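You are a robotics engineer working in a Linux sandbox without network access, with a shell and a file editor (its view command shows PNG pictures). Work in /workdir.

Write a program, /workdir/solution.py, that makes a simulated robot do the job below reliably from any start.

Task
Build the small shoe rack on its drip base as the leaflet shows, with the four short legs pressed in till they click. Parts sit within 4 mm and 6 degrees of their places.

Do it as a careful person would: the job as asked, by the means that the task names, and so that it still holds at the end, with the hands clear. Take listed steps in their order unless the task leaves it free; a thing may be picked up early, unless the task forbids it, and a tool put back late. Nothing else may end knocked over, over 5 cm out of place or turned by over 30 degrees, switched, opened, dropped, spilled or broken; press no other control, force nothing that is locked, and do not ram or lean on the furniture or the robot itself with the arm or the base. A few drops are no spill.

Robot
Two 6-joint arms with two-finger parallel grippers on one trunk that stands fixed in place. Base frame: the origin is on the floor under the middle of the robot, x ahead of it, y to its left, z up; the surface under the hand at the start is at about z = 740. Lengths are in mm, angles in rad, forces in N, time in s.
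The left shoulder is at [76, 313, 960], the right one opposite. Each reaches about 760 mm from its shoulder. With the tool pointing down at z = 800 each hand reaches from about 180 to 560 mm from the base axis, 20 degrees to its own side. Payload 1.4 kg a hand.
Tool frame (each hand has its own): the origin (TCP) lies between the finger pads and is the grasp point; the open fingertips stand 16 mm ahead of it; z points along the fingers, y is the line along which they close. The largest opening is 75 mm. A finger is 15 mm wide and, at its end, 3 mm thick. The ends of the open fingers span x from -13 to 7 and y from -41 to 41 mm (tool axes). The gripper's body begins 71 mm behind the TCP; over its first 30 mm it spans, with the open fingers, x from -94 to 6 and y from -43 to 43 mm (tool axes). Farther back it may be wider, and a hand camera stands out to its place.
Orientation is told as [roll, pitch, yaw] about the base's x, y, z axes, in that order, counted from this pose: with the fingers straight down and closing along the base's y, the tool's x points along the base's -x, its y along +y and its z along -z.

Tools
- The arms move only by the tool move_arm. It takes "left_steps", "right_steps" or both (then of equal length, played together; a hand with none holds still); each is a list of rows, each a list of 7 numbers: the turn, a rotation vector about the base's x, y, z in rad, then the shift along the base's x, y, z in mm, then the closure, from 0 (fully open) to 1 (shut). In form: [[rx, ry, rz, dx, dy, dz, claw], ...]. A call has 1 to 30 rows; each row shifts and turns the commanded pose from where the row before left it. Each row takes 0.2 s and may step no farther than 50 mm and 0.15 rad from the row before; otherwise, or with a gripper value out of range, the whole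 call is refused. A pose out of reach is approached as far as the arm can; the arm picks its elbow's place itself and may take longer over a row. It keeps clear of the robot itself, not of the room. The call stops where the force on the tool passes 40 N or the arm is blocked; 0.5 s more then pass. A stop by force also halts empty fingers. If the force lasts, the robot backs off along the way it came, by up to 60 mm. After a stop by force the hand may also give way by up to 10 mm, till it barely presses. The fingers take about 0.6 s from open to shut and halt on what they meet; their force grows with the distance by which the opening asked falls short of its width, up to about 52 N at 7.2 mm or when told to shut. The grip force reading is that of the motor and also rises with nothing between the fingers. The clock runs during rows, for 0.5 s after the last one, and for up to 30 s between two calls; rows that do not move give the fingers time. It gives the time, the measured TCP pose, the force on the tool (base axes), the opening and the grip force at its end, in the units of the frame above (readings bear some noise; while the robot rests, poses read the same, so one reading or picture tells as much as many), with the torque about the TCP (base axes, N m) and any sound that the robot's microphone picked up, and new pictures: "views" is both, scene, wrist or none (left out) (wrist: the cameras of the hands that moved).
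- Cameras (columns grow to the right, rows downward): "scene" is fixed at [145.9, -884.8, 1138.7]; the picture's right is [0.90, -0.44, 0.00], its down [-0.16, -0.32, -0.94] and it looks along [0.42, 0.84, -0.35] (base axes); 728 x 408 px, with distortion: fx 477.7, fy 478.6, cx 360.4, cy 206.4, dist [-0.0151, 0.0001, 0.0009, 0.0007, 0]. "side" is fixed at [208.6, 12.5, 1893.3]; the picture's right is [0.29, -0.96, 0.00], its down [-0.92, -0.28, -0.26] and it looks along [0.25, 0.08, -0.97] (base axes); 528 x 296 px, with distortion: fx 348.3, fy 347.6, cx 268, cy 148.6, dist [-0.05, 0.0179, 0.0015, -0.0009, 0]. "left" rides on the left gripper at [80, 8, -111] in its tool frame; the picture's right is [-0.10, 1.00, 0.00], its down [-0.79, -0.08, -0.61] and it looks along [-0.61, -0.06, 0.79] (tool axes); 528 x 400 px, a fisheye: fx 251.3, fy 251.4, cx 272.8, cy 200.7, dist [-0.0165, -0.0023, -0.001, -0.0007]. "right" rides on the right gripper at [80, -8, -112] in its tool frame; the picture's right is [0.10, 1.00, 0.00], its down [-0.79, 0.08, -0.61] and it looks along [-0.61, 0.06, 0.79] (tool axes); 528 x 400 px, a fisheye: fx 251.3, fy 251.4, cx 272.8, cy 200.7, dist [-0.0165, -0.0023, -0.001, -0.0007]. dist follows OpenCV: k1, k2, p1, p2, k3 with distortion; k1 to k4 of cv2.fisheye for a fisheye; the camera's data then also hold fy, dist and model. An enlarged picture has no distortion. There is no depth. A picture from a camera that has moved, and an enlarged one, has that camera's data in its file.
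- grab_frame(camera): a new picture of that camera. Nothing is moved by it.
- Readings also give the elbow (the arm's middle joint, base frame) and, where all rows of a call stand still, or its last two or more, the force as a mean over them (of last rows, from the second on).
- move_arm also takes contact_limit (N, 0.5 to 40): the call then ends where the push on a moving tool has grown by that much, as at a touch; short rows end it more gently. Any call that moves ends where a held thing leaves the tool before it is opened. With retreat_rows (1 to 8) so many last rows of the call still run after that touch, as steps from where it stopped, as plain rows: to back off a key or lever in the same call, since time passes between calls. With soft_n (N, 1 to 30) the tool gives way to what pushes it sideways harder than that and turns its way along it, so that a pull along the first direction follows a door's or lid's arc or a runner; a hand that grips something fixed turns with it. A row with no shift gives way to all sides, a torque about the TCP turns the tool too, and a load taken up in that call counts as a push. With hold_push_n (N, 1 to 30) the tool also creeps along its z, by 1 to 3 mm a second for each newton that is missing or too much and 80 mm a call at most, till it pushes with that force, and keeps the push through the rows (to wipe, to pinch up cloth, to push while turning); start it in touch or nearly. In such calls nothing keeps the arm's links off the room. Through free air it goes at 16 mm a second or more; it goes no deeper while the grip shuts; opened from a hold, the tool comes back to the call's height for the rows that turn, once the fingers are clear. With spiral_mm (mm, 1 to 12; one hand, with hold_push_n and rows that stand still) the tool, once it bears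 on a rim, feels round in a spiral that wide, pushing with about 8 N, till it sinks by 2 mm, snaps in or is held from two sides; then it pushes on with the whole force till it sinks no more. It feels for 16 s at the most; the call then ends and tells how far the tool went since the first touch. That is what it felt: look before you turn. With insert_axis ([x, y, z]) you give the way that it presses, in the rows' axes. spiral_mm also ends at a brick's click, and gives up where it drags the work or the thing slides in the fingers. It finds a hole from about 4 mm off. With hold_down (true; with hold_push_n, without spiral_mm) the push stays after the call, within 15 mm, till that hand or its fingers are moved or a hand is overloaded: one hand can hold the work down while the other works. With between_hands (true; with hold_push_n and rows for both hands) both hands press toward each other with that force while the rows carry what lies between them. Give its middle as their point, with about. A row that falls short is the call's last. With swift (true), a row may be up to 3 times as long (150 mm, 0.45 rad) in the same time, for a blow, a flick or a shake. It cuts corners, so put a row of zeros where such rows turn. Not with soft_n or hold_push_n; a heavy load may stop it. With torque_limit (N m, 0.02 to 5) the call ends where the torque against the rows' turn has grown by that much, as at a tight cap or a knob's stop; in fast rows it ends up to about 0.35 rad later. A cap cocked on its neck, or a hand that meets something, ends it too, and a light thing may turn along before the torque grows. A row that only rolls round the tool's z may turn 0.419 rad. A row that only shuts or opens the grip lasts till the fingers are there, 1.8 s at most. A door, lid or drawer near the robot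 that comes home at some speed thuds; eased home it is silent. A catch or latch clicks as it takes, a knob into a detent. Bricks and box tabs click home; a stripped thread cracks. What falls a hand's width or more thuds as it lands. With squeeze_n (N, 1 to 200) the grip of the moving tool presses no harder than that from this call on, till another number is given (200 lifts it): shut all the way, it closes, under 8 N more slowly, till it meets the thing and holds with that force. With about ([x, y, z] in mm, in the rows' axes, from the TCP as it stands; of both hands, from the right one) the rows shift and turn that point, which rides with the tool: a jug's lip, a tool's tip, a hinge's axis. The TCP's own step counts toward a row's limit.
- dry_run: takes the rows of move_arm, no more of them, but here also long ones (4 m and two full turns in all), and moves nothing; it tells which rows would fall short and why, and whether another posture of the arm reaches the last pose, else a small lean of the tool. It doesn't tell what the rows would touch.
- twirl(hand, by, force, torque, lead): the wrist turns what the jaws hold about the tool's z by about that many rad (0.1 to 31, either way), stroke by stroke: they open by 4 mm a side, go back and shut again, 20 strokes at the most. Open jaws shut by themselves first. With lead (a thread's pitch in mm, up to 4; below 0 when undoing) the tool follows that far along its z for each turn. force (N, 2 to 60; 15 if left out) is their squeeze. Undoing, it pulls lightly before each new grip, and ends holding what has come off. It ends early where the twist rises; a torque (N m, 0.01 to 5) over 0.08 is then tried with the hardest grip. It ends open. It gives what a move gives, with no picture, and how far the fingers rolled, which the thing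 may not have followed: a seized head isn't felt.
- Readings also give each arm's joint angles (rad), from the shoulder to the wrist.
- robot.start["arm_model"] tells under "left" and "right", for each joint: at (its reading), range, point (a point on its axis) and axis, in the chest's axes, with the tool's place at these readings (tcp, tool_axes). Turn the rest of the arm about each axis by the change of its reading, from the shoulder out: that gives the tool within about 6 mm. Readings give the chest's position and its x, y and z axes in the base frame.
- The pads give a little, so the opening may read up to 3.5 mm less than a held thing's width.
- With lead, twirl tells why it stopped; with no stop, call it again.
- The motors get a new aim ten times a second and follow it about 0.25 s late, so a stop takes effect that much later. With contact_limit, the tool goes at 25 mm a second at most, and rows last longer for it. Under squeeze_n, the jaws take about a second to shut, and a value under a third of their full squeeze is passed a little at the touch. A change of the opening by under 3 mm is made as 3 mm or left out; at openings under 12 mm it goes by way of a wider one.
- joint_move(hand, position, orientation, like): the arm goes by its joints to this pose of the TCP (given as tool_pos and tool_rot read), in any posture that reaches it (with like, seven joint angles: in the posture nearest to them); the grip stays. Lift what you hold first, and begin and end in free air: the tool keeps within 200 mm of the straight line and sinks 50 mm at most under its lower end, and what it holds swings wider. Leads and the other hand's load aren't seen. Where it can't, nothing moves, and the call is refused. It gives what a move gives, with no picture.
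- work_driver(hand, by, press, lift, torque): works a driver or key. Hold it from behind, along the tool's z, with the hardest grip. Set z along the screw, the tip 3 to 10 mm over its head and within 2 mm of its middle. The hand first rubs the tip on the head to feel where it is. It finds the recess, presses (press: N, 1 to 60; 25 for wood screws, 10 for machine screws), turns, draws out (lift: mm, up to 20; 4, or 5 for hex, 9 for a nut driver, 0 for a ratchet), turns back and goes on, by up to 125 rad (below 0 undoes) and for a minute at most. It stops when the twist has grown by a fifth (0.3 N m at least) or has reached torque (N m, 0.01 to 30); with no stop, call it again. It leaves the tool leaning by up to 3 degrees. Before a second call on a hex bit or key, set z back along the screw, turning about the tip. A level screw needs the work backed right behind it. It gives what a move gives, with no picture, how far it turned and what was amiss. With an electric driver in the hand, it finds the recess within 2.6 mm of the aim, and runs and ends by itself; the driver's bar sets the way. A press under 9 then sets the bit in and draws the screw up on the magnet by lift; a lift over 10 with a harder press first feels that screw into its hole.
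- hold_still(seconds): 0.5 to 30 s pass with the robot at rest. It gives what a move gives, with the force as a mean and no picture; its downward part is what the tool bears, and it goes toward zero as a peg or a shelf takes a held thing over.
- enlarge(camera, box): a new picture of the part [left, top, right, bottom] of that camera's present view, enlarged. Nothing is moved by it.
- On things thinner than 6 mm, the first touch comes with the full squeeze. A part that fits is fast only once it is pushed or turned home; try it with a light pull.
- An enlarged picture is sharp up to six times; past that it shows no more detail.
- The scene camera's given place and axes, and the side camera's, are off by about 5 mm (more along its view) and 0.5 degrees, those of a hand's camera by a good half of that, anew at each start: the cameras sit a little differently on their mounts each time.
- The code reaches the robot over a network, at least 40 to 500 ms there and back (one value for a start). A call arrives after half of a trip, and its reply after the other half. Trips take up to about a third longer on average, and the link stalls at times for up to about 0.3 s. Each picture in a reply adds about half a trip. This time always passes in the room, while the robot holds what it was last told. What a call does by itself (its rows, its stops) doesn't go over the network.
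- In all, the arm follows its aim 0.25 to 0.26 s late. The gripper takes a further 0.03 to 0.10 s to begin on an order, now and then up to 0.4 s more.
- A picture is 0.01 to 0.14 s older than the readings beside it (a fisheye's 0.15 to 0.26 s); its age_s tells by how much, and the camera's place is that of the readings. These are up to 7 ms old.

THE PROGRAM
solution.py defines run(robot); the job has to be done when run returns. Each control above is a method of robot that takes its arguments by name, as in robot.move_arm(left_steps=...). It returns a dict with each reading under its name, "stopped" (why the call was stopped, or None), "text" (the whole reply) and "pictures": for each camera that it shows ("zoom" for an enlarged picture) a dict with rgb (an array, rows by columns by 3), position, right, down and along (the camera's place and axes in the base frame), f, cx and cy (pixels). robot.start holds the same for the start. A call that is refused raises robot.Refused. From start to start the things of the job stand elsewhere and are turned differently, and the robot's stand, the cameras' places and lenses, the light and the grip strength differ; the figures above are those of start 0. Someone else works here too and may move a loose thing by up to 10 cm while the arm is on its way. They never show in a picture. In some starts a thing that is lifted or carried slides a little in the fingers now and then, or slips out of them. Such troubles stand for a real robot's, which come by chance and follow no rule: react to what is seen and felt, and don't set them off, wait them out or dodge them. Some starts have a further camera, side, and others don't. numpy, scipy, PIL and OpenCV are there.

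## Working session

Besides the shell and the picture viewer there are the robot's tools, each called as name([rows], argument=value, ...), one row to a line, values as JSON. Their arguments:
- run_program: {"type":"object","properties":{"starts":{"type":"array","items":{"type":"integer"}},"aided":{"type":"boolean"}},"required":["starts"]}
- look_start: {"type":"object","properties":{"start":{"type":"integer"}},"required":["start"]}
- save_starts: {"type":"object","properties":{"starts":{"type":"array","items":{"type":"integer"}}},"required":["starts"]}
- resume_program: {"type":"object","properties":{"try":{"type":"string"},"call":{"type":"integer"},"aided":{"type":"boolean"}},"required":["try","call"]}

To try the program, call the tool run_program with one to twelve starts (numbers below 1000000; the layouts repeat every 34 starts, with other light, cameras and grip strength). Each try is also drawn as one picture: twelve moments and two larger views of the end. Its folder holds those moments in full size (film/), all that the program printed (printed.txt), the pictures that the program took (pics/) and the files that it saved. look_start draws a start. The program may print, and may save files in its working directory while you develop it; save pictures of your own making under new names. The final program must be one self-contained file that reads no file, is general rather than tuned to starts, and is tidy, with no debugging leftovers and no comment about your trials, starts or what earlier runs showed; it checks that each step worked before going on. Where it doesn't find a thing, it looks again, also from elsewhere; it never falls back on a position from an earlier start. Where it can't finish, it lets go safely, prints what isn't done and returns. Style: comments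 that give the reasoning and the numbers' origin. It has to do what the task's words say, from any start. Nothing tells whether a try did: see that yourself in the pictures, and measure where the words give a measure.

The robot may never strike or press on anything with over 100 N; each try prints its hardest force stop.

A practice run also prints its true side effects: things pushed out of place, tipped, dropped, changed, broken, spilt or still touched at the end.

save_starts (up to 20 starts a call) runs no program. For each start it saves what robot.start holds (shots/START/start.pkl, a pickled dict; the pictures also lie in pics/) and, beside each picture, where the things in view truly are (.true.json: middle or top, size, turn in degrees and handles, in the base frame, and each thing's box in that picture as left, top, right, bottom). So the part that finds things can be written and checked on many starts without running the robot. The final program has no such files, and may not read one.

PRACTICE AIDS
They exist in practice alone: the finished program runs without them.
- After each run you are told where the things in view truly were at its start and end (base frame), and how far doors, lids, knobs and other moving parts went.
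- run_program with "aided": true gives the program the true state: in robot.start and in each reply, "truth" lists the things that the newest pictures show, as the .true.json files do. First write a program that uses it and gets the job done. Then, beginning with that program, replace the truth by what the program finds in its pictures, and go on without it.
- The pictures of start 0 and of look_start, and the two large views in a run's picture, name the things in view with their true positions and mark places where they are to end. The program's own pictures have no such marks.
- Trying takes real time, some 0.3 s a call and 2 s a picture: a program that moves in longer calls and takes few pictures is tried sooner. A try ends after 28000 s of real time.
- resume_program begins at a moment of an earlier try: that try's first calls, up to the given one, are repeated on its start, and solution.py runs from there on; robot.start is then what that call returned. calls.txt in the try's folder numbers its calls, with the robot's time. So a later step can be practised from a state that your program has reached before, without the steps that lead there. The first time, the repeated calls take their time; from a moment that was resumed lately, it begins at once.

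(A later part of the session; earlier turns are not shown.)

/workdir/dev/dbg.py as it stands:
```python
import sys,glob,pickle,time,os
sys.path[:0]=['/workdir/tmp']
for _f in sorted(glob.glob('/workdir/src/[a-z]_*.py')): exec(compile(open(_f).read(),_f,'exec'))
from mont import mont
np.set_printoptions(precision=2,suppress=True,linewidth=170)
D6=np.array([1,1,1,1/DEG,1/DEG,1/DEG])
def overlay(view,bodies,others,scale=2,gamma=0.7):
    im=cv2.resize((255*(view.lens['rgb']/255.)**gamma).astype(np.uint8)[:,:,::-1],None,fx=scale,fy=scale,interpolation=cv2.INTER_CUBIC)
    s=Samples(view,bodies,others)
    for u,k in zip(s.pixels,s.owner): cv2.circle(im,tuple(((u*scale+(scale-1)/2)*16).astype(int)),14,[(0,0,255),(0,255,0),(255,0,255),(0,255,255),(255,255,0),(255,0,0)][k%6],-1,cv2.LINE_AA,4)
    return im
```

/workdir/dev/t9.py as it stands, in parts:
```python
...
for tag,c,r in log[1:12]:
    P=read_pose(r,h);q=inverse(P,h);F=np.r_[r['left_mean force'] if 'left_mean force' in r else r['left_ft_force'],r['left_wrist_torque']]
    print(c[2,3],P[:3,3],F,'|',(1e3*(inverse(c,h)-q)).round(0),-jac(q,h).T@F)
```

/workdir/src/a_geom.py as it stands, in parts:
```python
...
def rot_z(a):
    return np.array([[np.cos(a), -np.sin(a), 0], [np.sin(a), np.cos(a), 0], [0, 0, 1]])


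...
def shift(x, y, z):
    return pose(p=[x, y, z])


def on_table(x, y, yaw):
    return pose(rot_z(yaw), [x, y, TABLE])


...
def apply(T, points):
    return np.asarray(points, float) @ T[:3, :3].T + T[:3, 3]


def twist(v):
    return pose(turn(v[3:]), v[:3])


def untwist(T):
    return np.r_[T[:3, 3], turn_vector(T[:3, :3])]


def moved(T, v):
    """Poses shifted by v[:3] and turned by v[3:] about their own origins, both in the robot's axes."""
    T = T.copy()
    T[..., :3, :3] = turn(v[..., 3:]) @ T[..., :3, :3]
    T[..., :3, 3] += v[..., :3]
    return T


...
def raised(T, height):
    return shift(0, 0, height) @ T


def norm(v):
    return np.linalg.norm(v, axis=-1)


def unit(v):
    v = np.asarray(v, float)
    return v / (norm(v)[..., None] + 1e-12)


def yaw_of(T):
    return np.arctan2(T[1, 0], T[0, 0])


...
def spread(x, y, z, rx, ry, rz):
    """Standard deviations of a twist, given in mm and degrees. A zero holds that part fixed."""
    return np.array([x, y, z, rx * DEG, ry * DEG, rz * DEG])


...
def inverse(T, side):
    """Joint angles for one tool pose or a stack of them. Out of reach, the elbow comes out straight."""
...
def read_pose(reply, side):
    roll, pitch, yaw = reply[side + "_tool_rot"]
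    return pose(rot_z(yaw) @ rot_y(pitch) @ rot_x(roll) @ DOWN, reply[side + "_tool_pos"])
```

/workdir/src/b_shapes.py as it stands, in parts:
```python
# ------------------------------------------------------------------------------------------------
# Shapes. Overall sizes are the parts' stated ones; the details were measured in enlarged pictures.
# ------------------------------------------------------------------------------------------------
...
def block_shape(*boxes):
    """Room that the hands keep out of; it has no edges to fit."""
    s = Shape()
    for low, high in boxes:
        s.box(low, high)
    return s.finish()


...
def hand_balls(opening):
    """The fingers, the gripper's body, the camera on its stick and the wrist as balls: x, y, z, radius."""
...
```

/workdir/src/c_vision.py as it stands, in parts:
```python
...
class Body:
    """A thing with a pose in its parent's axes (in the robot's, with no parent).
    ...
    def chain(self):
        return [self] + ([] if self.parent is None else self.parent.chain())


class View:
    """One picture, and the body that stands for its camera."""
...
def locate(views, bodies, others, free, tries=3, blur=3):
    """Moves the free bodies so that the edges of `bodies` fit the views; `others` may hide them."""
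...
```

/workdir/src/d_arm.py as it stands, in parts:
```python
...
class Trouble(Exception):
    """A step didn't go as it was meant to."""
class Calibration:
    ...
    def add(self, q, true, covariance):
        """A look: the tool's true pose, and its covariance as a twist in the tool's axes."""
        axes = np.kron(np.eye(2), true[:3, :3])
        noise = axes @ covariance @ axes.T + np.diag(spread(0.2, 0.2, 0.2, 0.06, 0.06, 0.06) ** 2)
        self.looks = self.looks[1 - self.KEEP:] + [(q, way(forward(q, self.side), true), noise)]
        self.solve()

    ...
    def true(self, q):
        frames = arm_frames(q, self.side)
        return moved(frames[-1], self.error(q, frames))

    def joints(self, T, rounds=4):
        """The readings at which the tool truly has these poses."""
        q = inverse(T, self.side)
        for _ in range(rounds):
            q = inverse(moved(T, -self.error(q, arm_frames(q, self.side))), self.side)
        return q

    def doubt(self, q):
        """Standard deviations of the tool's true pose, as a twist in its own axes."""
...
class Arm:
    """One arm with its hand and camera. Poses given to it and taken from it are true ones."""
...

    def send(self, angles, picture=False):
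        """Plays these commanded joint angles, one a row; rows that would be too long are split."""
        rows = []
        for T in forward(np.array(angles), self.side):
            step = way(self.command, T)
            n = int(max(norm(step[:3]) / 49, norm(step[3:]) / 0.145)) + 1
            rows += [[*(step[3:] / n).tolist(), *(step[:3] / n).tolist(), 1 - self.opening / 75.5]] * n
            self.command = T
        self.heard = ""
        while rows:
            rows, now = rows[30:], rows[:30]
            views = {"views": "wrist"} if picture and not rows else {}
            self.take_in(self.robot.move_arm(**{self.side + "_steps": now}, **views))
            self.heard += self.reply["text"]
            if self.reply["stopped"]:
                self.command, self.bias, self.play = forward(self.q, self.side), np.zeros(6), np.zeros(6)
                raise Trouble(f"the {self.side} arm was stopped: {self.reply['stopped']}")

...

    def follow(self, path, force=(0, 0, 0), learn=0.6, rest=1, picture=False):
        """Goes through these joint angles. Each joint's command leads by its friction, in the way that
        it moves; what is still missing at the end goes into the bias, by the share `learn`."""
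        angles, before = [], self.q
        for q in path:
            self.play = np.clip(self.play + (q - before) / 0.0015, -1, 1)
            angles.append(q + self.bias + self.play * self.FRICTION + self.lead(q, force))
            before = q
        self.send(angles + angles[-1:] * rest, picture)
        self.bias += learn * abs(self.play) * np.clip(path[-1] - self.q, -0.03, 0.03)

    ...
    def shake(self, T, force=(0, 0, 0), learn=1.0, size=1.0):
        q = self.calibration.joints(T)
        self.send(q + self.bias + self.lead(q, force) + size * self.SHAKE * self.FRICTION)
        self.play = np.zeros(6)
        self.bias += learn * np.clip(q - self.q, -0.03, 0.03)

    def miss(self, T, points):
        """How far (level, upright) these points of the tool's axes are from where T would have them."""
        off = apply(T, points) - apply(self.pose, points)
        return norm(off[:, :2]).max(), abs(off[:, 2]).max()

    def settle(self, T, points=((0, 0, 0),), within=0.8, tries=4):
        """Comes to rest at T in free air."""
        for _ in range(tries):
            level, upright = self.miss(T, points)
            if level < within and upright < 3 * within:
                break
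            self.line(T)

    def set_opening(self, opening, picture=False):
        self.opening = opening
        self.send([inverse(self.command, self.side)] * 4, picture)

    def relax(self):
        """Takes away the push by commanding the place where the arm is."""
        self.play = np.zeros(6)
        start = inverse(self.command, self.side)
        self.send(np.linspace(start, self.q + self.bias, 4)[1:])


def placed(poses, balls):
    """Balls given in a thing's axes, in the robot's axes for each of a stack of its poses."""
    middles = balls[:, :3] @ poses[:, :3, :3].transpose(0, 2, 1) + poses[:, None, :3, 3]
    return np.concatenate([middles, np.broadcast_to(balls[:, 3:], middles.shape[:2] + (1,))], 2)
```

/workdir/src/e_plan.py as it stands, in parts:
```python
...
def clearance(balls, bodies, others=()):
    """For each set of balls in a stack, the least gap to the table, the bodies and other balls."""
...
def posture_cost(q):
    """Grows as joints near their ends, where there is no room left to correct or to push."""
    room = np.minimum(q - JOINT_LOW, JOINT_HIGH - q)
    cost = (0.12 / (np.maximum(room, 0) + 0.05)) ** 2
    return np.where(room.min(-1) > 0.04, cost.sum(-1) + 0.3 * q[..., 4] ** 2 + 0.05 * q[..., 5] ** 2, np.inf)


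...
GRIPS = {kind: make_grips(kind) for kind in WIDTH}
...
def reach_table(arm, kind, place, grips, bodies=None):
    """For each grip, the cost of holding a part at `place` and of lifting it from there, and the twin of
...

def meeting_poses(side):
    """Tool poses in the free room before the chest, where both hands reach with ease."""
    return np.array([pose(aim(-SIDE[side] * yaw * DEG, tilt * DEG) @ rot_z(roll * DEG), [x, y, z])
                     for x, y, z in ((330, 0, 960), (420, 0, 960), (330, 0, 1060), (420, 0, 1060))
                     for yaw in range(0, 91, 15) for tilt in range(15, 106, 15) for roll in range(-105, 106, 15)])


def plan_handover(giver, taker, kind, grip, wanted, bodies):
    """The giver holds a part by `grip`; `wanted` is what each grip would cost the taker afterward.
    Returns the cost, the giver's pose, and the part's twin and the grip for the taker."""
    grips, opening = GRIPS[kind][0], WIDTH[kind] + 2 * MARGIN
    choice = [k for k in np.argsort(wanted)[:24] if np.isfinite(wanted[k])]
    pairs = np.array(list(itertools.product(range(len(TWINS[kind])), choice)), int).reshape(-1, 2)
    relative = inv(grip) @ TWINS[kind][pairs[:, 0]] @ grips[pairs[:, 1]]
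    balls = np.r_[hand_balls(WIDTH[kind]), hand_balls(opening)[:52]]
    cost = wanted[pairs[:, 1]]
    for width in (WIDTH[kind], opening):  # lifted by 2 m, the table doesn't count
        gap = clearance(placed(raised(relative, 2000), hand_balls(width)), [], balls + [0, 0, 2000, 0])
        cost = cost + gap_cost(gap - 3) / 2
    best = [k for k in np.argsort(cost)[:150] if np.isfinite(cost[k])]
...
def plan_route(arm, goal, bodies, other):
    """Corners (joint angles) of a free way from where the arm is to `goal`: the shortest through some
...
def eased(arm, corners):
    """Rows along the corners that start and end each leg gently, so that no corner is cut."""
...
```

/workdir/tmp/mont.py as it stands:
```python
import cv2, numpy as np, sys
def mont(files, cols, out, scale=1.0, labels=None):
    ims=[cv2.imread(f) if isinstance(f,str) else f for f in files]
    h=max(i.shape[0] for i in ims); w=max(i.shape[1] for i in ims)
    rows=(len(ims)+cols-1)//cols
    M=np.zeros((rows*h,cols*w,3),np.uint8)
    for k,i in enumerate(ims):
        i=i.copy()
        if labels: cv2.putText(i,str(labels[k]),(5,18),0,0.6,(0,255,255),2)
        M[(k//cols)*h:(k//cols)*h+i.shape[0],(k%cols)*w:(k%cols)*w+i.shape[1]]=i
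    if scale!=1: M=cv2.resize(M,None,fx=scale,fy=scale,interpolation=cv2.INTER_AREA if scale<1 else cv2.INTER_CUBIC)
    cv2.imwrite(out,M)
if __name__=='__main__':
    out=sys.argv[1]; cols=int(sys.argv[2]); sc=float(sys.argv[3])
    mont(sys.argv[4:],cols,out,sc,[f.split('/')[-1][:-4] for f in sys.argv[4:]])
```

```bash
cd /workdir && python3 - <<'EOF'
s=open('src/d_arm.py').read()
s=s.replace("def send(self, angles, picture=False):","def send(self, angles):")
s=s.replace('''            views = {"views": "wrist"} if picture and not rows else {}
''','').replace('''": now}, **views))''','''": now}))''')
s=s.replace(", rest=1, picture=False):",", rest=1):").replace("* rest, picture)","* rest)")
s=s.replace("def set_opening(self, opening, picture=False):","def set_opening(self, opening):").replace("* 4, picture)","* 4)")
open('src/d_arm.py','w').write(s)
EOF
cat > src/g_job.py <<'EOF'

# ------------------------------------------------------------------------------------------------
# The job.
# ------------------------------------------------------------------------------------------------
BASE_SEAT, BAR_DEPTH = 8.0, 20.0
STANDING = spread(1, 1, 0, 0, 0, 0.3)      # a thing on the table, from one look to the next
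IN_PADS = spread(1.5, 0.3, 1.5, 0.4, 1.5, 0.4)  # a held part can shift and turn only along the pads
DEPTH = {"leg": BOSS_TOP - BASE_SEAT, "post": BAR_DEPTH, "handle": BAR_DEPTH, "bar": BAR_DEPTH, "rod": 12.0}
TIPS = {"leg": [[0, 0, 0]], "post": [[0, 0, 0]], "rod": [[0, -SOCKET_X, 0], [0, SOCKET_X, 0]],
        "bar": [[0, -SOCKET_Y, 0], [0, SOCKET_Y, 0]], "handle": [[0, -SOCKET_Y, 0], [0, SOCKET_Y, 0]]}
PLAY = {"leg": spread(0.2, 0.2, 0.5, 0.7, 0.7, 0), "post": spread(0.6, 0.6, 0.5, 1.5, 1.5, 0),
        "bar": spread(1.5, 1.5, 0.7, 0.7, 1.5, 0.7), "rod": spread(1, 2, 0.7, 0.3, 0, 0.3),
        "handle": spread(1.5, 1.5, 0.7, 0.7, 2, 0.7)}


class Slot:
    """A place in the rack. It follows the parts that carry it, as they were last seen."""

    def __init__(self, kind, base, x, y, under=()):
        self.kind, self.base, self.x, self.y, self.under, self.part = kind, base, x, y, under, None

    @property
    def carriers(self):
        return [slot.part for slot in self.under]

    def pose(self):
        base, under = self.base.pose, [slot.part.pose if slot.part else slot.pose() for slot in self.under]
        if self.kind == "leg":
            return base @ shift(self.x, self.y, BASE_SEAT)
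        if self.kind in ("post", "handle"):
            y = self.y * np.sign(under[0][:3, 1] @ base[:3, 1])
            return pose(rot_z(yaw_of(under[0])), apply(under[0], [0, y, BAR_HEIGHT - BAR_DEPTH]))
        if self.kind == "bar":  # its pockets face the middle
            tops = [T[:3, 3] + T[:3, 2] * (LEG if slot.kind == "leg" else POST) for T, slot in zip(under, self.under)]
            ends, along = np.array(tops) - BAR_DEPTH * EZ, -np.sign(self.x) * base[:3, 1]
        else:
            ends = np.array([apply(T, [0, self.y * np.sign(T[:3, 1] @ base[:3, 1]), POCKET_FLOOR + ROD_R]) for T in under])
            along = base[:3, 0]
        along = (ends[1] - ends[0]) * np.sign((ends[1] - ends[0]) @ along)
        return pose(rot_z(np.arctan2(-along[0], along[1])), ends.mean(0))


def rack_slots(base):
    """All places, as the leaflet's steps 2 to 8."""
    ends, sides = (-SOCKET_X, SOCKET_X), (-SOCKET_Y, SOCKET_Y)
    pegs = [Slot("leg", base, x, y) for x in ends for y in sides]
    steps = [pegs]
    for tier in range(2):
        bars = [Slot("bar", base, x, 0, [peg for peg in pegs if peg.x == x]) for x in ends]
        rods = [Slot("rod", base, 0, y, bars) for y in (-POCKET_PITCH, 0, POCKET_PITCH)]
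        pegs = [Slot("post", base, bar.x, y, [bar]) for bar in bars for y in sides]
        steps += [bars, rods, [Slot("handle", base, bar.x, 0, [bar]) for bar in bars] if tier else pegs]
    return steps


class Job:
    def __init__(self, robot):
        self.robot, self.things = robot, []
        self.arms = [Arm(robot, side) for side in SIDE]
        for arm in self.arms:  # the fingers in the start's picture tell how the camera sits on its mount
            locate([View(robot.start["pictures"][arm.side], arm.eye)], [arm.hand], [], [arm.eye])
            arm.eye.put(arm.hand, arm.eye.rel, np.zeros(6))

    def other(self, arm):
        return self.arms[arm is self.arms[0]]

    def obstacles(self, *but):
        return [b for b in self.things if b not in but and not any(arm.hand in b.chain() for arm in self.arms)]

    # -- looking ---------------------------------------------------------------------------------
    def look(self, arm, focus=(), close=()):
        """Fits the hand, what it holds and the things in `focus` to a new picture, and to an enlarged one
        of each set of points in `close`. Returns for each thing the share of its edges that were found."""
        views = [View(self.robot.grab_frame(camera=arm.side)["pictures"][arm.side], arm.eye)]
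        things = [b for b in self.things if len(b.shape.edges)]
        screens, world = things + [a.hand for a in self.arms], [b for b in things if b is not arm.held]
        arm.hand.sigma = 1.5 * arm.calibration.doubt(arm.q)
        locate(views, world, screens, [arm.hand], blur=6 if arm.hand.sigma[3:].max() > 2 * DEG else 3)
        loose = list(focus) + [arm.grip] * (arm.held is not None)
        for body in loose:
            locate(views, [b for b in things if body in b.chain()], screens, [body], tries=2)
        free = [arm.hand] + loose + [b for b in world if b.parent is None and b not in loose]
        score, information = locate(views, things, screens, free, tries=0)
        for points in close:
            pixels = views[0].pixels(apply(inv(arm.eye.pose), points()))
            half = np.clip(np.ptp(pixels, axis=0).max() / 2 + 30, 55, 190)
            middle = np.clip((pixels.min(0) + pixels.max(0)) / 2, half, views[0].size - half)
            box = np.r_[middle - half, middle + half].astype(int).tolist()
            views.append(View(self.robot.enlarge(camera=arm.side, box=box)["pictures"]["zoom"], arm.eye))
        if len(views) > 1:
            information = locate(views, things, screens, free, tries=0)[1]
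        for body in free[1:]:
            body.home = body.rel
        covariance = 4 * np.linalg.inv(information)[:6, :6] * np.outer(arm.hand.sigma, arm.hand.sigma)
        arm.calibration.add(arm.q, arm.hand.rel, covariance)
        self.views, self.screens = views, screens
        return {body: hit / max(total, 1e-6) for body, (hit, total) in score.items() if total > 4}

    # -- moving ----------------------------------------------------------------------------------
    def go(self, arm, T):
        corners = plan_route(arm, arm.calibration.joints(T), self.obstacles(), self.other(arm))
        arm.follow(eased(arm, corners), rest=2)

    def park(self, arm):
        k = SIDE[arm.side]
        T = pose(aim(k * 10 * DEG, 30 * DEG), [350, k * 430, 1040])
        if norm(way(arm.pose, T)[:3]) > 40:
            self.go(arm, T)

    def stand_off(self, arm, T, bodies):
        """The nearest pose above or behind T that is well clear of the bodies, with a free line to T."""
        balls, results = hand_balls(arm.opening), []
        for direction in (EZ, -T[:3, 2], unit(EZ - T[:3, 2]), unit(-T[:3, 2] * [1, 1, 0] + 0.2 * EZ)):
            line = np.array([shift(*(d * direction)) @ T for d in range(0, 121, 8)])
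            gaps, cost = clearance(placed(line, balls), bodies), posture_cost(arm.calibration.joints(line))
            for k in range(3, len(line)):
                results.append((cost[k] - min(gaps[1:k].min(), 6) - min(gaps[k], 15) / 2 + 0.1 * k, len(results), line[k]))
        return min(results)[2]

    # -- picking and placing ---------------------------------------------------------------------
    def grasp(self, arm, part, twin, grip):
        kind, other = part.kind, self.other(arm)
        if abs(arm.opening - WIDTH[kind] - 2 * MARGIN) > 2:
            arm.set_opening(WIDTH[kind] + 2 * MARGIN)
        handed = other.held is part
        T = part.pose @ twin @ grip
        self.go(arm, T @ shift(0, 0, -45) if handed else self.stand_off(arm, T, self.obstacles()))
        seen = self.look(arm, [other.grip if handed else part])
        if seen.get(part, 0) < 0.3:
            raise Trouble(f"the {kind} isn't where it was")
        T = part.pose @ twin @ grip
        arm.line(T, step=6)
        arm.settle(T, within=1.2)
        arm.set_opening(0)
        if abs(arm.width - WIDTH[kind] + 1.5) > 3.5:
            raise Trouble(f"the fingers missed the {kind}")
        slip = untwist(inv(arm.pose) @ part.pose @ twin @ grip) * [1, 0, 1, 0, 1, 0]
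        arm.grip.put(arm.hand, twist(slip), IN_PADS)
        part.put(arm.grip, inv(grip), np.zeros(6))
        arm.held = part

    def let_go(self, arm, parent, sigma, place=None):
        part = arm.held
        place = part.pose if place is None else place
        arm.relax()
        arm.set_opening(WIDTH[part.kind] + 2 * MARGIN)
        arm.held = None
        part.put(parent, place if parent is None else inv(parent.pose) @ place, sigma)

    def withdraw(self, arm):
        arm.line(self.stand_off(arm, arm.pose, self.obstacles()), step=6)

    def pick(self, arm, part, twin, grip):
        self.park(self.other(arm))
        self.grasp(arm, part, twin, grip)
        arm.line(raised(arm.pose, LIFT[part.kind]), step=5)

    def in_hand(self, arm):
        """The tool's pose in the held part's axes."""
        return inv(arm.grip.rel @ arm.held.rel)

    def hand_over(self, giver, meeting, twin, grip):
        part, taker = giver.held, self.other(giver)
        self.go(giver, meeting)
        self.look(giver)
        self.grasp(taker, part, twin, grip)
        giver.held = None
        giver.set_opening(WIDTH[part.kind] + 2 * MARGIN)
        giver.line(giver.pose @ shift(0, 0, -45))
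        self.park(giver)

    def insert(self, arm, slot, twin):
        part, kind = arm.held, slot.kind
        tips = apply(inv(twin), TIPS[kind])

        def tool(height):
            return raised(slot.pose() @ twin, height) @ inv(arm.grip.rel @ part.rel)

        def height():
            return (arm.pose - tool(0))[2, 3]

        def ends():
            return np.r_[apply(part.pose, tips), apply(slot.pose(), np.add(TIPS[kind], [0, 0, DEPTH[kind]])),
                         arm.pose[None, :3, 3]]

        self.go(arm, tool(DEPTH[kind] + 14))
        self.look(arm, slot.carriers)
        for attempt in range(4):
            for _ in range(3):
                points = apply(inv(self.in_hand(arm)), tips)
                arm.line(tool(DEPTH[kind] + 6), step=4)
                arm.settle(tool(DEPTH[kind] + 6), points)
                self.look(arm, slot.carriers, [ends])
                if arm.miss(tool(0), points)[0] < 1.5:
                    break
            push = 0
            while push < 7:
                before = height()
                if push:
                    arm.shake(tool(before - 1), (0, 0, -push), learn=0)
                else:
                    arm.line(tool(before - 5), step=2.5, learn=0.5 * (before > DEPTH[kind] + 4))
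                if before - height() < 1.5:
                    push += 3
            if height() < DEPTH[kind] - 8:
                break
            arm.relax()
            self.look(arm, slot.carriers, [ends])
        else:
            raise Trouble(f"the {kind} doesn't go in")
        if kind == "leg":
            for push in (10, 15, 20, 25, 30):
                arm.line(arm.pose, force=(0, 0, -push), learn=0, rest=3)
                if "click" in arm.heard:
                    break
        self.let_go(arm, slot.base, PLAY[kind], raised(slot.pose(), height()))
        slot.part = part
        self.withdraw(arm)
        self.look(arm, [part] + slot.carriers)

    # -- choosing --------------------------------------------------------------------------------
    def fill(self, slot):
        kind, (grips, liking) = slot.kind, GRIPS[slot.kind]
        used = [s.part for step in self.steps for s in step]
        parts = [b for b in self.things if b.kind == kind and b not in used]
        bodies = self.obstacles()
        there = {arm: reach_table(arm, kind, slot.pose(), grips, bodies)[0] + liking for arm in self.arms}
        here = {(arm, part): reach_table(arm, kind, part.pose, grips, bodies) for arm in self.arms for part in parts}
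        plans = [(cost[k] + there[arm][k], arm, part, k, None) for (arm, part), (cost, _) in here.items()
                 for k in [np.argmin(cost + there[arm])]]
        if min(p[0] for p in plans) > 6 and kind != "bar":
            tried = set()
            for cost, arm, part, k in sorted(((c + liking[k], arm, part, k) for (arm, part), (cost, _) in here.items()
                                              for k, c in enumerate(cost) if np.isfinite(c)), key=lambda p: p[0]):
                if (arm, k) not in tried and len(tried) < 8:
                    tried.add((arm, k))
                    plan = plan_handover(arm, self.other(arm), kind, grips[k], there[self.other(arm)], bodies)
                    plans.append((cost + plan[0] + 3, arm, part, k, plan[1:]))
        if min(p[0] for p in plans) > 9 and kind == "bar":
            if self.turn_bar(here, there, min(p[0] for p in plans)):
                return self.fill(slot)
        cost, arm, part, k, handover = min(plans, key=lambda p: p[0])
        self.note(kind, cost, arm.side, grips[k], handover)
        if not np.isfinite(cost):
            raise Trouble(f"no hand can bring a {kind} to its place")
        self.pick(arm, part, inv(part.pose) @ here[arm, part][1][k], grips[k])
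        if handover:
            self.hand_over(arm, *handover)
            arm = self.other(arm)
        cost, place = reach_table(arm, kind, slot.pose(), self.in_hand(arm)[None], self.obstacles())
        self.insert(arm, slot, inv(slot.pose()) @ place[0])

    def note(self, *a):
        pass

    def free_spots(self, part, keep_clear=()):
        """Places on the table, well clear of all else, where a bar may be stood."""
        front = self.front + 12
        spots = np.array([on_table(x, y, yaw * DEG) for x in np.arange(front, 620, 25) for y in range(-425, 426, 25)
                          for yaw in range(0, 360, 15)])
        balls = placed(spots, np.array([[0, y, 32, 11] for y in np.linspace(-70, 70, 6)]))
        good = balls[:, :, 0].min(1) >= front
        spots, balls = spots[good], balls[good]
        balls[..., 2] += 0
        bodies = [b for b in self.obstacles(part) if b.parent is None] + list(keep_clear)
        flat = [Body("", block_shape(([*b.shape.low[:2], 0], [*b.shape.high[:2], 100])), None, b.pose) for b in bodies]
        return spots[clearance(balls, flat) > 18]

    def turn_bar(self, here, there, limit):
        """Stands a bar somewhere else, such that a hand can then bring it to its place."""
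        grips, liking = GRIPS["bar"]
        results = []
        for part in {part for _, part in here}:
            spots, bodies = self.free_spots(part), self.obstacles(part)

            def rough(arm, costs):
                best = np.argsort(costs)[np.isfinite(np.sort(costs))][:24:2]
                if not len(best):
                    return np.full(len(spots), np.inf)
                return (posture_cost(inverse(spots[:, None] @ grips[best], arm.side)) + costs[best]).min(1)

            total = (np.min([rough(arm, here[arm, part][0] + liking) for arm in self.arms], 0)
                     + np.min([rough(arm, there[arm]) for arm in self.arms], 0))
            for k in np.argsort(total)[:60:6]:
                if np.isfinite(total[k]):
                    at = {arm: reach_table(arm, "bar", spots[k], grips, bodies)[0] for arm in self.arms}
                    after = min((at[arm] + there[arm]).min() for arm in self.arms)
                    for arm in self.arms:
                        first = here[arm, part][0] + liking + at[arm]
                        if after < limit - 2:
                            results.append((first.min() + after, arm, part, first.argmin(), spots[k]))
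        cost, arm, part, k, spot = min(results, key=lambda r: r[0], default=(np.inf,) * 5)
        if not np.isfinite(cost):
            return False
        self.note("turn bar", cost, arm.side, grips[k], spot)
        self.pick(arm, part, np.eye(4), grips[k])
        self.stand(arm, spot)
        return True

    def stand(self, arm, spot):
        self.go(arm, raised(spot, 36) @ self.in_hand(arm))
        self.look(arm)
        arm.line(raised(spot, 5) @ self.in_hand(arm), step=5)
        arm.settle(raised(spot, 5) @ self.in_hand(arm), within=2)
        arm.line(raised(spot, -3) @ self.in_hand(arm), step=2.5, learn=0)
        part = arm.held
        self.let_go(arm, None, STANDING, on_table(*part.pose[:2, 3], yaw_of(part.pose)))
        self.withdraw(arm)
        self.look(arm, [part])

    def build(self):
        self.steps = rack_slots(self.base)
        for step in self.steps:
            for slot in sorted(step, key=lambda s: -s.pose()[0, 3]):
                self.fill(slot)
        for arm in self.arms:
            self.park(arm)
EOF
cat > dev/wrap.py <<'EOF'
from dbg import *
import json, traceback
def truth_things(s):
    T={}
    for f in glob.glob(f'/workdir/shots/{s%34}/pics/*.true.json'):
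        for t in json.load(open(f))['things']: T[(t['name'],tuple(t['centre']))]=t
    T=list(T.values());B=[];mk=lambda k,p,T,sg=None:B.append(Body(k,SHAPES[k],p,T,sg)) or B[-1]
    get=lambda n:[t for t in T if t['name']==n]
    t=get('drip base')[0];mk('base',None,on_table(*t['centre'][:2],t['yaw']*DEG),STANDING)
    for t in get('side bar'): mk('bar',None,on_table(*t['centre'][:2],t['yaw']*DEG),STANDING)
    P=np.array([t['centre'][:2] for t in get('long post')]);h=np.array(get('hoop handle')[0]['centre'][:2]);d=unit(P.mean(0)-h)
    H=mk('holder',None,on_table(*(P.mean(0)-90*d),np.arctan2(d[1],d[0])),STANDING);mk('leaflet',H,np.eye(4))
    for y in np.linspace(-70,70,4):
        mk('leg',H,shift(-90,y,6),spread(.3,.3,0,1,1,0));mk('post',H,shift(90,y,6),spread(.3,.3,0,1,1,0))
    for x in (-35,30): mk('handle',H,shift(x,0,6),spread(.5,.5,0,0,1,.3))
    R=get('shelf rod');c=np.mean([t['centre'] for t in R],0);rest=mk('rest',None,on_table(*c[:2],R[0]['yaw']*DEG+np.pi/2),STANDING)
    for k in range(6): mk('rod',rest,shift((k-2.5)*38,0,23),spread(.5,1.5,0,0,0,.1))
    return B
def init_truth(job,s):
    job.things=truth_things(s);job.base=job.things[0]
    job.front=min(apply(b.pose,b.shape.balls[:,:3])[:,0].min() for b in job.things if b.kind=='bar')-20
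def gdesc(g):
    return f'{g[:3,3].round(0)} z{g[:3,2].round(2)}'
Job.note=lambda self,k,c,side,g,h:print(f'== {k} cost {c:.1f} {side} {gdesc(g)}', '' if h is None else (f'HANDOVER {gdesc(h[0])} {gdesc(h[2])}' if isinstance(h,tuple) and h else f'-> {h[:2,3].round(0)} {yaw_of(h)/DEG:.0f}' if not isinstance(h,tuple) else 'NONE'),flush=True)
EOF
cat > dev/paper.py <<'EOF'
from wrap import *
class Fake:
    def __init__(s,start):
        s.start=pickle.load(open(f'/workdir/shots/{start}/start.pkl','rb'));s.r={k:v for k,v in s.start.items() if k!='pictures'};s.T={h:read_pose(s.r,h) for h in SIDE};s.t=0;s.n=0
    def move_arm(s,**kw):
        for h in SIDE:
            for row in kw.get(h+'_steps',[]):
                s.T[h]=moved(s.T[h],np.r_[row[3:6],row[:3]]);s.t+=.2;w=75.5*(1-row[6])
                s.r[h+'_grip_width']=w if w>1 else s.last[h]-2*MARGIN-1
                if w>1: s.last={**getattr(s,'last',{}),h:w}
            s.r[h+'_tool_pos']=s.T[h][:3,3].copy();s.r[h+'_tool_rot']=Rotation.from_matrix(s.T[h][:3,:3]@DOWN).as_euler('xyz')
        s.t+=.7;s.n+=1
        return dict(s.r)
Arm.FRICTION=np.zeros(6);Arm.STIFFNESS=np.full(6,1e12)
Job.look=lambda self,arm,focus=(),close=():{b:1 for b in self.things}
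def insert(self,arm,slot,twin):
    part=arm.held;tool=lambda h:raised(slot.pose()@twin,h)@self.in_hand(arm)
    self.go(arm,tool(DEPTH[slot.kind]+14));arm.line(tool(0));self.let_go(arm,slot.base,PLAY[slot.kind],slot.pose());slot.part=part;self.withdraw(arm)
Job.insert=insert
if __name__=='__main__':
    starts=[int(a) for a in sys.argv[1:]] or range(34)
    for s in starts:
        costs=[]
        if len(starts)>2: Job.note=lambda self,k,c,side,g,h:costs.append(f"{k[0]}{side[0].upper()}{'*' if h is not None else ''}{c:.0f}")
        R=Fake(s);job=Job(R);init_truth(job,s);t0=time.time()
        try: job.build();res='ok'
        except Trouble as e: res=str(e)
        print(s,' '.join(costs),res,f'{time.time()-t0:.0f}s sim {R.t:.0f} calls {R.n}',flush=True)
EOF
cd dev && OMP_NUM_THREADS=1 OPENBLAS_NUM_THREADS=1 timeout 500 python3 paper.py 0
```

```text
== leg cost 1.4 left [ 0.  0. 42.] z[ 0.87  0.   -0.5 ] 
== leg cost 0.8 left [ 0.  0. 42.] z[ 0.64  0.   -0.77] 
== leg cost 0.8 left [ 0.  0. 42.] z[ 0.64  0.   -0.77] 
== leg cost 0.8 left [ 0.  0. 42.] z[ 0.64  0.   -0.77] 
== bar cost 0.9 right [ 0.  0. 27.] z[ 0.   -0.5  -0.87] 
== bar cost 0.8 left [ 0.  0. 27.] z[ 0.    0.5  -0.87] 
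== rod cost 0.7 right [-0. -1.  3.] z[ 0.    0.34 -0.94] 
== rod cost 0.8 right [-0. -1.  3.] z[ 0.    0.5  -0.87] 
== rod cost 0.8 right [-0. -1.  3.] z[ 0.    0.5  -0.87] 
== post cost 1.4 left [  0.   0. 110.] z[ 0.94  0.   -0.34] 
== post cost 0.6 left [ 0.  0. 94.] z[ 0.64  0.   -0.77] 
== post cost 0.7 left [ 0.  0. 94.] z[ 0.64  0.   -0.77] 
== post cost 0.6 left [ 0.  0. 94.] z[ 0.64  0.   -0.77] 
== bar cost 1.9 right [  0. -20.  27.] z[ 0.   -0.5  -0.87] 
== bar cost 1.3 left [ 0.  0. 27.] z[ 0.    0.34 -0.94] 
== rod cost 0.8 right [-0. -1.  3.] z[ 0.    0.34 -0.94] 
== rod cost 1.5 right [-0. -1.  3.] z[ 0.    0.5  -0.87] 
== rod cost 1.5 right [-0. -1.  3.] z[ 0.    0.5  -0.87] 
== handle cost inf left [  0. -35.  67.] z[ 0.81 -0.34 -0.47] 
0  no hand can bring a handle to its place 6s sim 490 calls 187
```

```bash
cd /workdir/dev && cat > t12.py <<'EOF'
from paper import *
Job.note=lambda *a:None
R=Fake(0);job=Job(R);init_truth(job,0)
try: job.build()
except Trouble as e: print(e)
grips,liking=GRIPS['handle'];B=job.obstacles();L,Rr=job.arms
for slot in job.steps[-1]:
    print(slot.pose()[:3,3])
    for a in job.arms:
        for bb in (None,B):
            c=reach_table(a,'handle',slot.pose(),grips,bb)[0];print(a.side,np.isfinite(c).sum(),np.sort(c)[:5])
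slot=max(job.steps[-1],key=lambda s:-s.pose()[1,3]);th=reach_table(Rr,'handle',slot.pose(),grips,B)[0]+liking
for part in [b for b in job.things if b.kind=='handle']:
    c=reach_table(L,'handle',part.pose,grips,B)[0]+liking
    for k in np.argsort(c)[:12]: print(c[k].round(1),gdesc(grips[k]),plan_handover(L,Rr,'handle',grips[k],th,B)[0])
EOF
export OMP_NUM_THREADS=1 OPENBLAS_NUM_THREADS=1; python3 t12.py
```

```text
no hand can bring a handle to its place
[516.19 174.62 946.  ]
left 112 [0.05 0.05 0.05 0.05 0.05]
left 112 [0.07 0.07 0.07 0.07 0.07]
right 26 [0.13 0.13 0.13 0.13 0.13]
right 26 [0.15 0.15 0.15 0.15 0.15]
[ 537.81 -134.62  946.  ]
left 31 [0.13 0.13 0.13 0.14 0.14]
left 31 [0.15 0.15 0.15 0.16 0.16]
right 98 [0.04 0.04 0.04 0.05 0.05]
right 98 [0.06 0.06 0.06 0.07 0.07]
0.7 [ 0.  0. 67.] z[ 0.    0.34 -0.94] inf
0.8 [ 0.  0. 67.] z[ 0.    0.5  -0.87] inf
0.9 [ 0.  0. 67.] z[ 0.    0.17 -0.98] inf
1.0 [ 0.  0. 67.] z[ 0.    0.64 -0.77] inf
1.1 [ 0.  0. 67.] z[ 0.  0. -1.] inf
1.3 [ 0. 35. 67.] z[ 0.    0.34 -0.94] inf
1.4 [ 0. 35. 67.] z[ 0.    0.5  -0.87] inf
1.4 [ 0.  0. 67.] z[-0.   -0.17 -0.98] inf
1.4 [ 0. 35. 67.] z[ 0.    0.17 -0.98] inf
1.5 [ 0. 35. 67.] z[ 0.    0.64 -0.77] inf
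1.7 [  0. -35.  67.] z[ 0.    0.17 -0.98] inf
1.7 [ 0. 35. 67.] z[ 0.  0. -1.] inf
0.9 [ 0.  0. 67.] z[ 0.    0.34 -0.94] inf
0.9 [ 0.  0. 67.] z[ 0.    0.5  -0.87] inf
1.1 [ 0.  0. 67.] z[ 0.    0.17 -0.98] inf
1.1 [ 0.  0. 67.] z[ 0.    0.64 -0.77] inf
1.3 [ 0.  0. 67.] z[ 0.  0. -1.] inf
1.5 [ 0. 35. 67.] z[ 0.    0.5  -0.87] inf
1.5 [ 0. 35. 67.] z[ 0.    0.34 -0.94] inf
1.6 [ 0.  0. 67.] z[-0.   -0.17 -0.98] inf
1.6 [ 0. 35. 67.] z[ 0.    0.64 -0.77] inf
1.7 [ 0. 35. 67.] z[ 0.    0.17 -0.98] inf
1.9 [ 0. 35. 67.] z[ 0.    0.77 -0.64] inf
2.0 [  0. -35.  67.] z[ 0.  0. -1.] inf
```

```bash
cd /workdir && python3 - <<'EOF'
s=open('src/e_plan.py').read()
s=s.replace('''def meeting_poses(side):''','''def crowding(kind):
    """For each grip, a cost for taking up the half of the part that the other hand needs in a handover."""
    balls = placed(GRIPS[kind][0], hand_balls(WIDTH[kind]))
    along = balls[..., 1] if kind in ("handle", "rod", "bar") else SHAPES[kind].high[2] / 2 - balls[..., 2]
    return np.maximum((along + balls[..., 3]).max(1) + 6, 0) / 10


def meeting_poses(side):''')
s=s.replace("np.argsort(wanted)[:24]","np.argsort(wanted + crowding(kind))[:24]")
open('src/e_plan.py','w').write(s)
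s=open('src/g_job.py').read()
s=s.replace('''            tried = set()
''','''            tried, crowd = set(), crowding(kind)
''').replace('''if np.isfinite(c)), key=lambda p: p[0]):''','''if np.isfinite(c)), key=lambda p: p[0] + crowd[p[3]]):''')
open('src/g_job.py','w').write(s)
EOF
cd dev; export OMP_NUM_THREADS=1 OPENBLAS_NUM_THREADS=1; (python3 paper.py $(seq 0 16) > ../tmp/p1.txt 2>&1 &) ; python3 paper.py $(seq 17 33) > ../tmp/p2.txt 2>&1; sleep 20; cat ../tmp/p1.txt ../tmp/p2.txt
```

```text
0 lL1 lL1 lL1 lL1 bR1 bL1 rR1 rR1 rR1 pL1 pL1 pL1 pL1 bR2 bL1 rR1 rR1 rR1 hL*6 no free way for the left arm 7s sim 499 calls 190
1 lL1 lL1 no free way for the left arm 3s sim 31 calls 12
2 lR1 lR1 lR1 lL1 bR1 bR1 rR1 rR1 rR1 pR1 pL1 pL1 pL1 bR1 bR1 rR1 rR1 rR2 hR1 hL1 ok 6s sim 546 calls 206
3 lLinf no hand can bring a leg to its place 1s sim 0 calls 0
4 lR1 lL1 lL1 lL1 bR1 bL1 rR1 rR1 rR1 pL1 pL1 pL1 pL1 bR1 tR*2 bL1 rR1 rR1 rR1 hL*6 hL1 ok 8s sim 618 calls 229
5 lR1 lR1 lR1 lL1 bR1 bR1 rR1 rR1 rR1 pR1 pL1 pL1 pL1 bR1 bR2 rR1 rR1 rR1 hR1 hL1 ok 6s sim 551 calls 205
6 lR1 lLinf no hand can bring a leg to its place 1s sim 28 calls 11
7 lL1 lL*6 lL1 lL1 bL1 bR1 rR1 rR1 rR1 pL1 pL*5 pL1 pL1 tR*2 bL1 tL*2 bR1 rR1 rR1 rR2 hL2 hL*6 ok 9s sim 680 calls 246
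8 lL1 lL1 lL1 lL1 bR1 bL1 rR1 rR1 rR1 pL1 pL1 pL1 pL1 bR1 tR*1 bL1 rR1 rR1 rR1 hL2 hL1 ok 10s sim 589 calls 221
9 lL1 lL*6 lL1 lL1 bL1 bR1 rR1 rR1 rR1 pL1 pL2 pL1 pL1 tR*1 bL1 tL*2 bR1 rR1 rR1 rR1 hL2 hL*10 ok 8s sim 657 calls 245
10 lL1 lR1 lL1 lL1 bL1 bR1 rR1 rR1 rR1 pL1 pL2 pL1 pL1 tR*1 bL1 tL*1 bR1 rR1 rR1 rR1 hL1 hL*6 ok 7s sim 633 calls 234
11 lR1 lL1 lL1 lL1 bR1 bL1 rR1 rR1 rR1 pL2 pL1 pL1 pL1 bR2 bR1 rR1 rR1 rR2 hL*6 hL1 ok 8s sim 592 calls 219
12 lL2 lL1 lL1 lL1 bR1 bL1 rR1 rR1 rR1 pL1 pL1 pL1 pL1 tL*2 bR1 bL1 rR1 rR1 rR1 hL3 hL1 ok 10s sim 593 calls 220
13 lL1 lR1 lL1 lR1 bL1 bR1 rR1 rR1 rR1 pL1 pR2 pL1 pL1 tR*2 bL1 tL*1 bR1 rR1 rR1 rR1 hL1 hR2 ok 7s sim 659 calls 237
14 lR1 lL1 lR1 lL1 bR1 bL1 rR1 rR1 rR1 pR2 pL1 pL2 pL1 tL*2 bR1 tR*2 bL1 rR1 rR2 rR2 hR2 hL2 ok 8s sim 639 calls 235
15 lR1 lL1 lL1 lL1 bR1 bL1 rR1 rR1 rR1 pR2 pL1 pL1 pL1 bR2 bR1 rR1 rR1 rR2 hR2 hL1 ok 7s sim 551 calls 205
16 lL1 lR2 lL1 lL*6 bL1 bR1 rR1 rR1 rR1 pL1 pL*4 pL1 pL1 bL1 tL*2 bR1 rR1 rR1 rR1 hL2 hL*7 ok 12s sim 678 calls 244
17 lL1 lL2 lL1 lL1 bL1 bR1 rR1 rR1 rR1 pL1 pL2 pL1 pL1 bL1 tL*1 bR1 rR1 rR1 rR2 hL1 hL*6 ok 7s sim 577 calls 217
18 lL1 lL1 lL1 lL1 bR1 bL1 rR1 rR1 rR1 pL1 pL1 pL1 pL1 bL2 bL4 rR1 rR1 rR1 hL2 hL1 ok 9s sim 571 calls 209
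19 lR1 lL1 lR1 lL1 bR1 bL1 rR1 rR1 rR1 pL1 pL1 pL1 pL1 tL*1 bR1 bR2 rR1 rR1 rR1 hR2 hL1 ok 7s sim 607 calls 226
20 lR1 lL1 lR2 lL1 bR1 bL1 rR1 rR1 rR1 pL*4 pL1 pL2 pL1 bR2 bR2 rR1 rR2 rR2 hL*6 hL2 ok 7s sim 629 calls 230
21 lL1 lR1 lL1 lL1 bL1 bR1 rR1 rR1 rR1 pL1 pR3 pL1 pL1 tR*2 bL1 tL*2 bR1 rR1 rR1 rR2 hL1 hL*6 ok 7s sim 648 calls 238
22 lL1 lR1 lL1 lL1 bL1 bR1 rR1 rR1 rR1 pL1 pL*4 pL1 pL1 tR*2 bL1 tL*1 bR1 rR1 rR1 rR2 hL2 hL*7 ok 8s sim 668 calls 244
23 lL1 lL*6 lL1 lL*6 bL1 bR1 rR1 rR1 rR1 pL1 pL*5 pL1 pL2 bL1 tL*2 bR1 rR1 rR2 rR2 hL2 hL*7 ok 12s sim 684 calls 247
24 lR1 lL1 lR1 lL1 bR1 bR1 rR1 rR1 rR1 pL2 pL1 pL1 pL1 tL*1 bR1 bR2 rR1 rR1 rR2 hL*6 hL1 ok 8s sim 607 calls 223
25 lL1 lL1 lL1 lL1 bL1 bR1 rR1 rR1 rR1 pL1 pL1 pL1 pL1 tR*1 bL1 bL3 rR1 rR1 rR1 hL1 hL2 ok 8s sim 581 calls 218
26 lL1 lL1 lL1 lL1 bL1 bL1 rR1 rR1 rR1 pL1 pL1 pL1 pL1 tR*1 bL1 bL2 rR1 rR1 rR1 hL1 hL3 ok 10s sim 581 calls 217
27 lR1 lL1 lR1 lL1 bR1 bR1 rR1 rR1 rR1 pR1 pL1 pL1 pL1 bR1 tR*2 bL1 rR1 rR1 rR2 hR2 hL1 ok 5s sim 581 calls 215
28 lL1 lL1 lL1 lL1 bL1 bR1 rR1 rR1 rR1 pL1 pL1 pL1 pL1 bL1 bR1 rR1 rR1 rR2 hL1 hL3 ok 6s sim 534 calls 202
29 lL1 lL1 lL1 lL1 bL1 bR1 rR1 rR1 rR1 pL1 pL1 pL1 pL1 bL2 bL2 rR1 rR1 rR1 hL1 hL4 ok 8s sim 540 calls 203
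30 lL2 lL1 lL1 lL1 bR1 bL1 rR2 rR1 rR1 pL1 pL1 pL1 pL1 bR1 tR*1 bL1 rR2 rR2 rR2 hL2 hL1 ok 11s sim 596 calls 220
31 lLinf no hand can bring a leg to its place 1s sim 0 calls 0
32 lLinf no hand can bring a leg to its place 1s sim 0 calls 0
33 lL1 lR2 lL1 lL1 bR1 bL1 rR1 rR1 rR1 pL1 pL1 pL1 pL1 tL*1 bR1 tR*1 bL1 rR1 rR1 rR1 hL2 hL1 ok 11s sim 638 calls 235
```

```bash
cd /workdir && cat > dev/hooks.py <<'EOF'
import os
os.environ['OMP_NUM_THREADS']=os.environ['OPENBLAS_NUM_THREADS']='1'
from wrap import *
import re
cv2.setNumThreads(1)
S=dict(n=0,calls=0)
class Spy:
    def __init__(s,r): s.r=r;s.start=r.start;s.Refused=r.Refused
    def __getattr__(s,k):
        def f(**kw):
            S['calls']+=1;r=getattr(s.r,k)(**kw)
            if 'time' in r: S['t']=r['time']
            odd=[l for l in r['text'].split('\n') if not re.match(r'(time|left|right|chest|stops so|truth|picture|\s*$)',l)]
            if odd and k=='move_arm': print(f"   [{S['calls']}] !!",' | '.join(odd)[:400])
            return r
        return f
def hook(cls,name):
    def deco(g):
        f=getattr(cls,name);setattr(cls,name,lambda self,*a,**k:g(f,self,*a,**k))
    return deco
@hook(Job,'look')
def _(f,self,arm,focus=(),close=(),**k):
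    P=arm.pose.copy();before={b:b.pose.copy() for b in list(focus)+[self.base]};g=arm.grip.rel.copy();t0=time.time()
    r=f(self,arm,focus,close,**k);S['n']+=1
    print(f"  [{S['calls']}] look{S['n']} {arm.side[0]} d",(way(P,arm.pose)*D6).round(1),' '.join(f"{b.kind}:{r.get(b,-1):.2f}{(untwist(inv(T)@b.pose)*D6).round(1)}".replace('  ',' ') for b,T in before.items()),
          f"held {r.get(arm.held,-1):.2f} {(untwist(arm.grip.rel)*D6).round(1)}" if arm.held else '',flush=True)
    os.makedirs('ov',exist_ok=True)
    for i,v in enumerate(self.views): cv2.imwrite(f"ov/{S['n']:03d}_{i}.jpg",overlay(v,[b for b in self.screens if b.kind!='hand'],self.screens,1.5 if i==0 else 1.1),[cv2.IMWRITE_JPEG_QUALITY,90])
    return r
@hook(Arm,'line')
def _(f,self,T,*a,**k):
    f(self,T,*a,**k);r=self.reply
    print(f"    [{S['calls']}] line {self.side[0]}",T[:3,3].round(1),'err',(way(T,self.pose)*D6).round(1),'F',np.round(r[self.side+'_ft_force'],0),k.get('force',''))
@hook(Arm,'shake')
def _(f,self,T,*a,**k):
    f(self,T,*a,**k);r=self.reply
    print(f"    [{S['calls']}] shake {self.side[0]}",T[:3,3].round(1),'err',(way(T,self.pose)*D6).round(1),'F',np.round(r[self.side+'_ft_force'],0),a)
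@hook(Arm,'set_opening')
def _(f,self,o):
    P=self.pose.copy();f(self,o);print(f"    [{S['calls']}] open {self.side[0]} {o:.0f} -> {self.width}",(way(P,self.pose)*D6).round(1))
@hook(Job,'go')
def _(f,self,arm,T):
    f(self,arm,T);print(f"    [{S['calls']}] go {arm.side[0]}",T[:3,3].round(1),'err',(way(T,arm.pose)*D6).round(1),'q',arm.q,'t',S['t'])
@hook(Job,'let_go')
def _(f,self,arm,parent,sigma,place=None):
    print('  LET GO part at',(inv(self.base.pose)@arm.held.pose)[:3,3],'place',(inv(self.base.pose)@place)[:3,3] if place is not None else '');f(self,arm,parent,sigma,place)
def start_number(): return int(os.getcwd().split('start')[-1])
EOF
cat > solution.py <<'EOF'
import sys;sys.path.insert(0,'/workdir/dev')
from hooks import *
def run(robot):
    job=Job(Spy(robot));init_truth(job,start_number())
    for arm in job.arms: job.look(arm)
    try: job.build()
    except Trouble as e: print('TROUBLE',e)
    print('.\n'*60)
EOF
```

```text
(no output)
```

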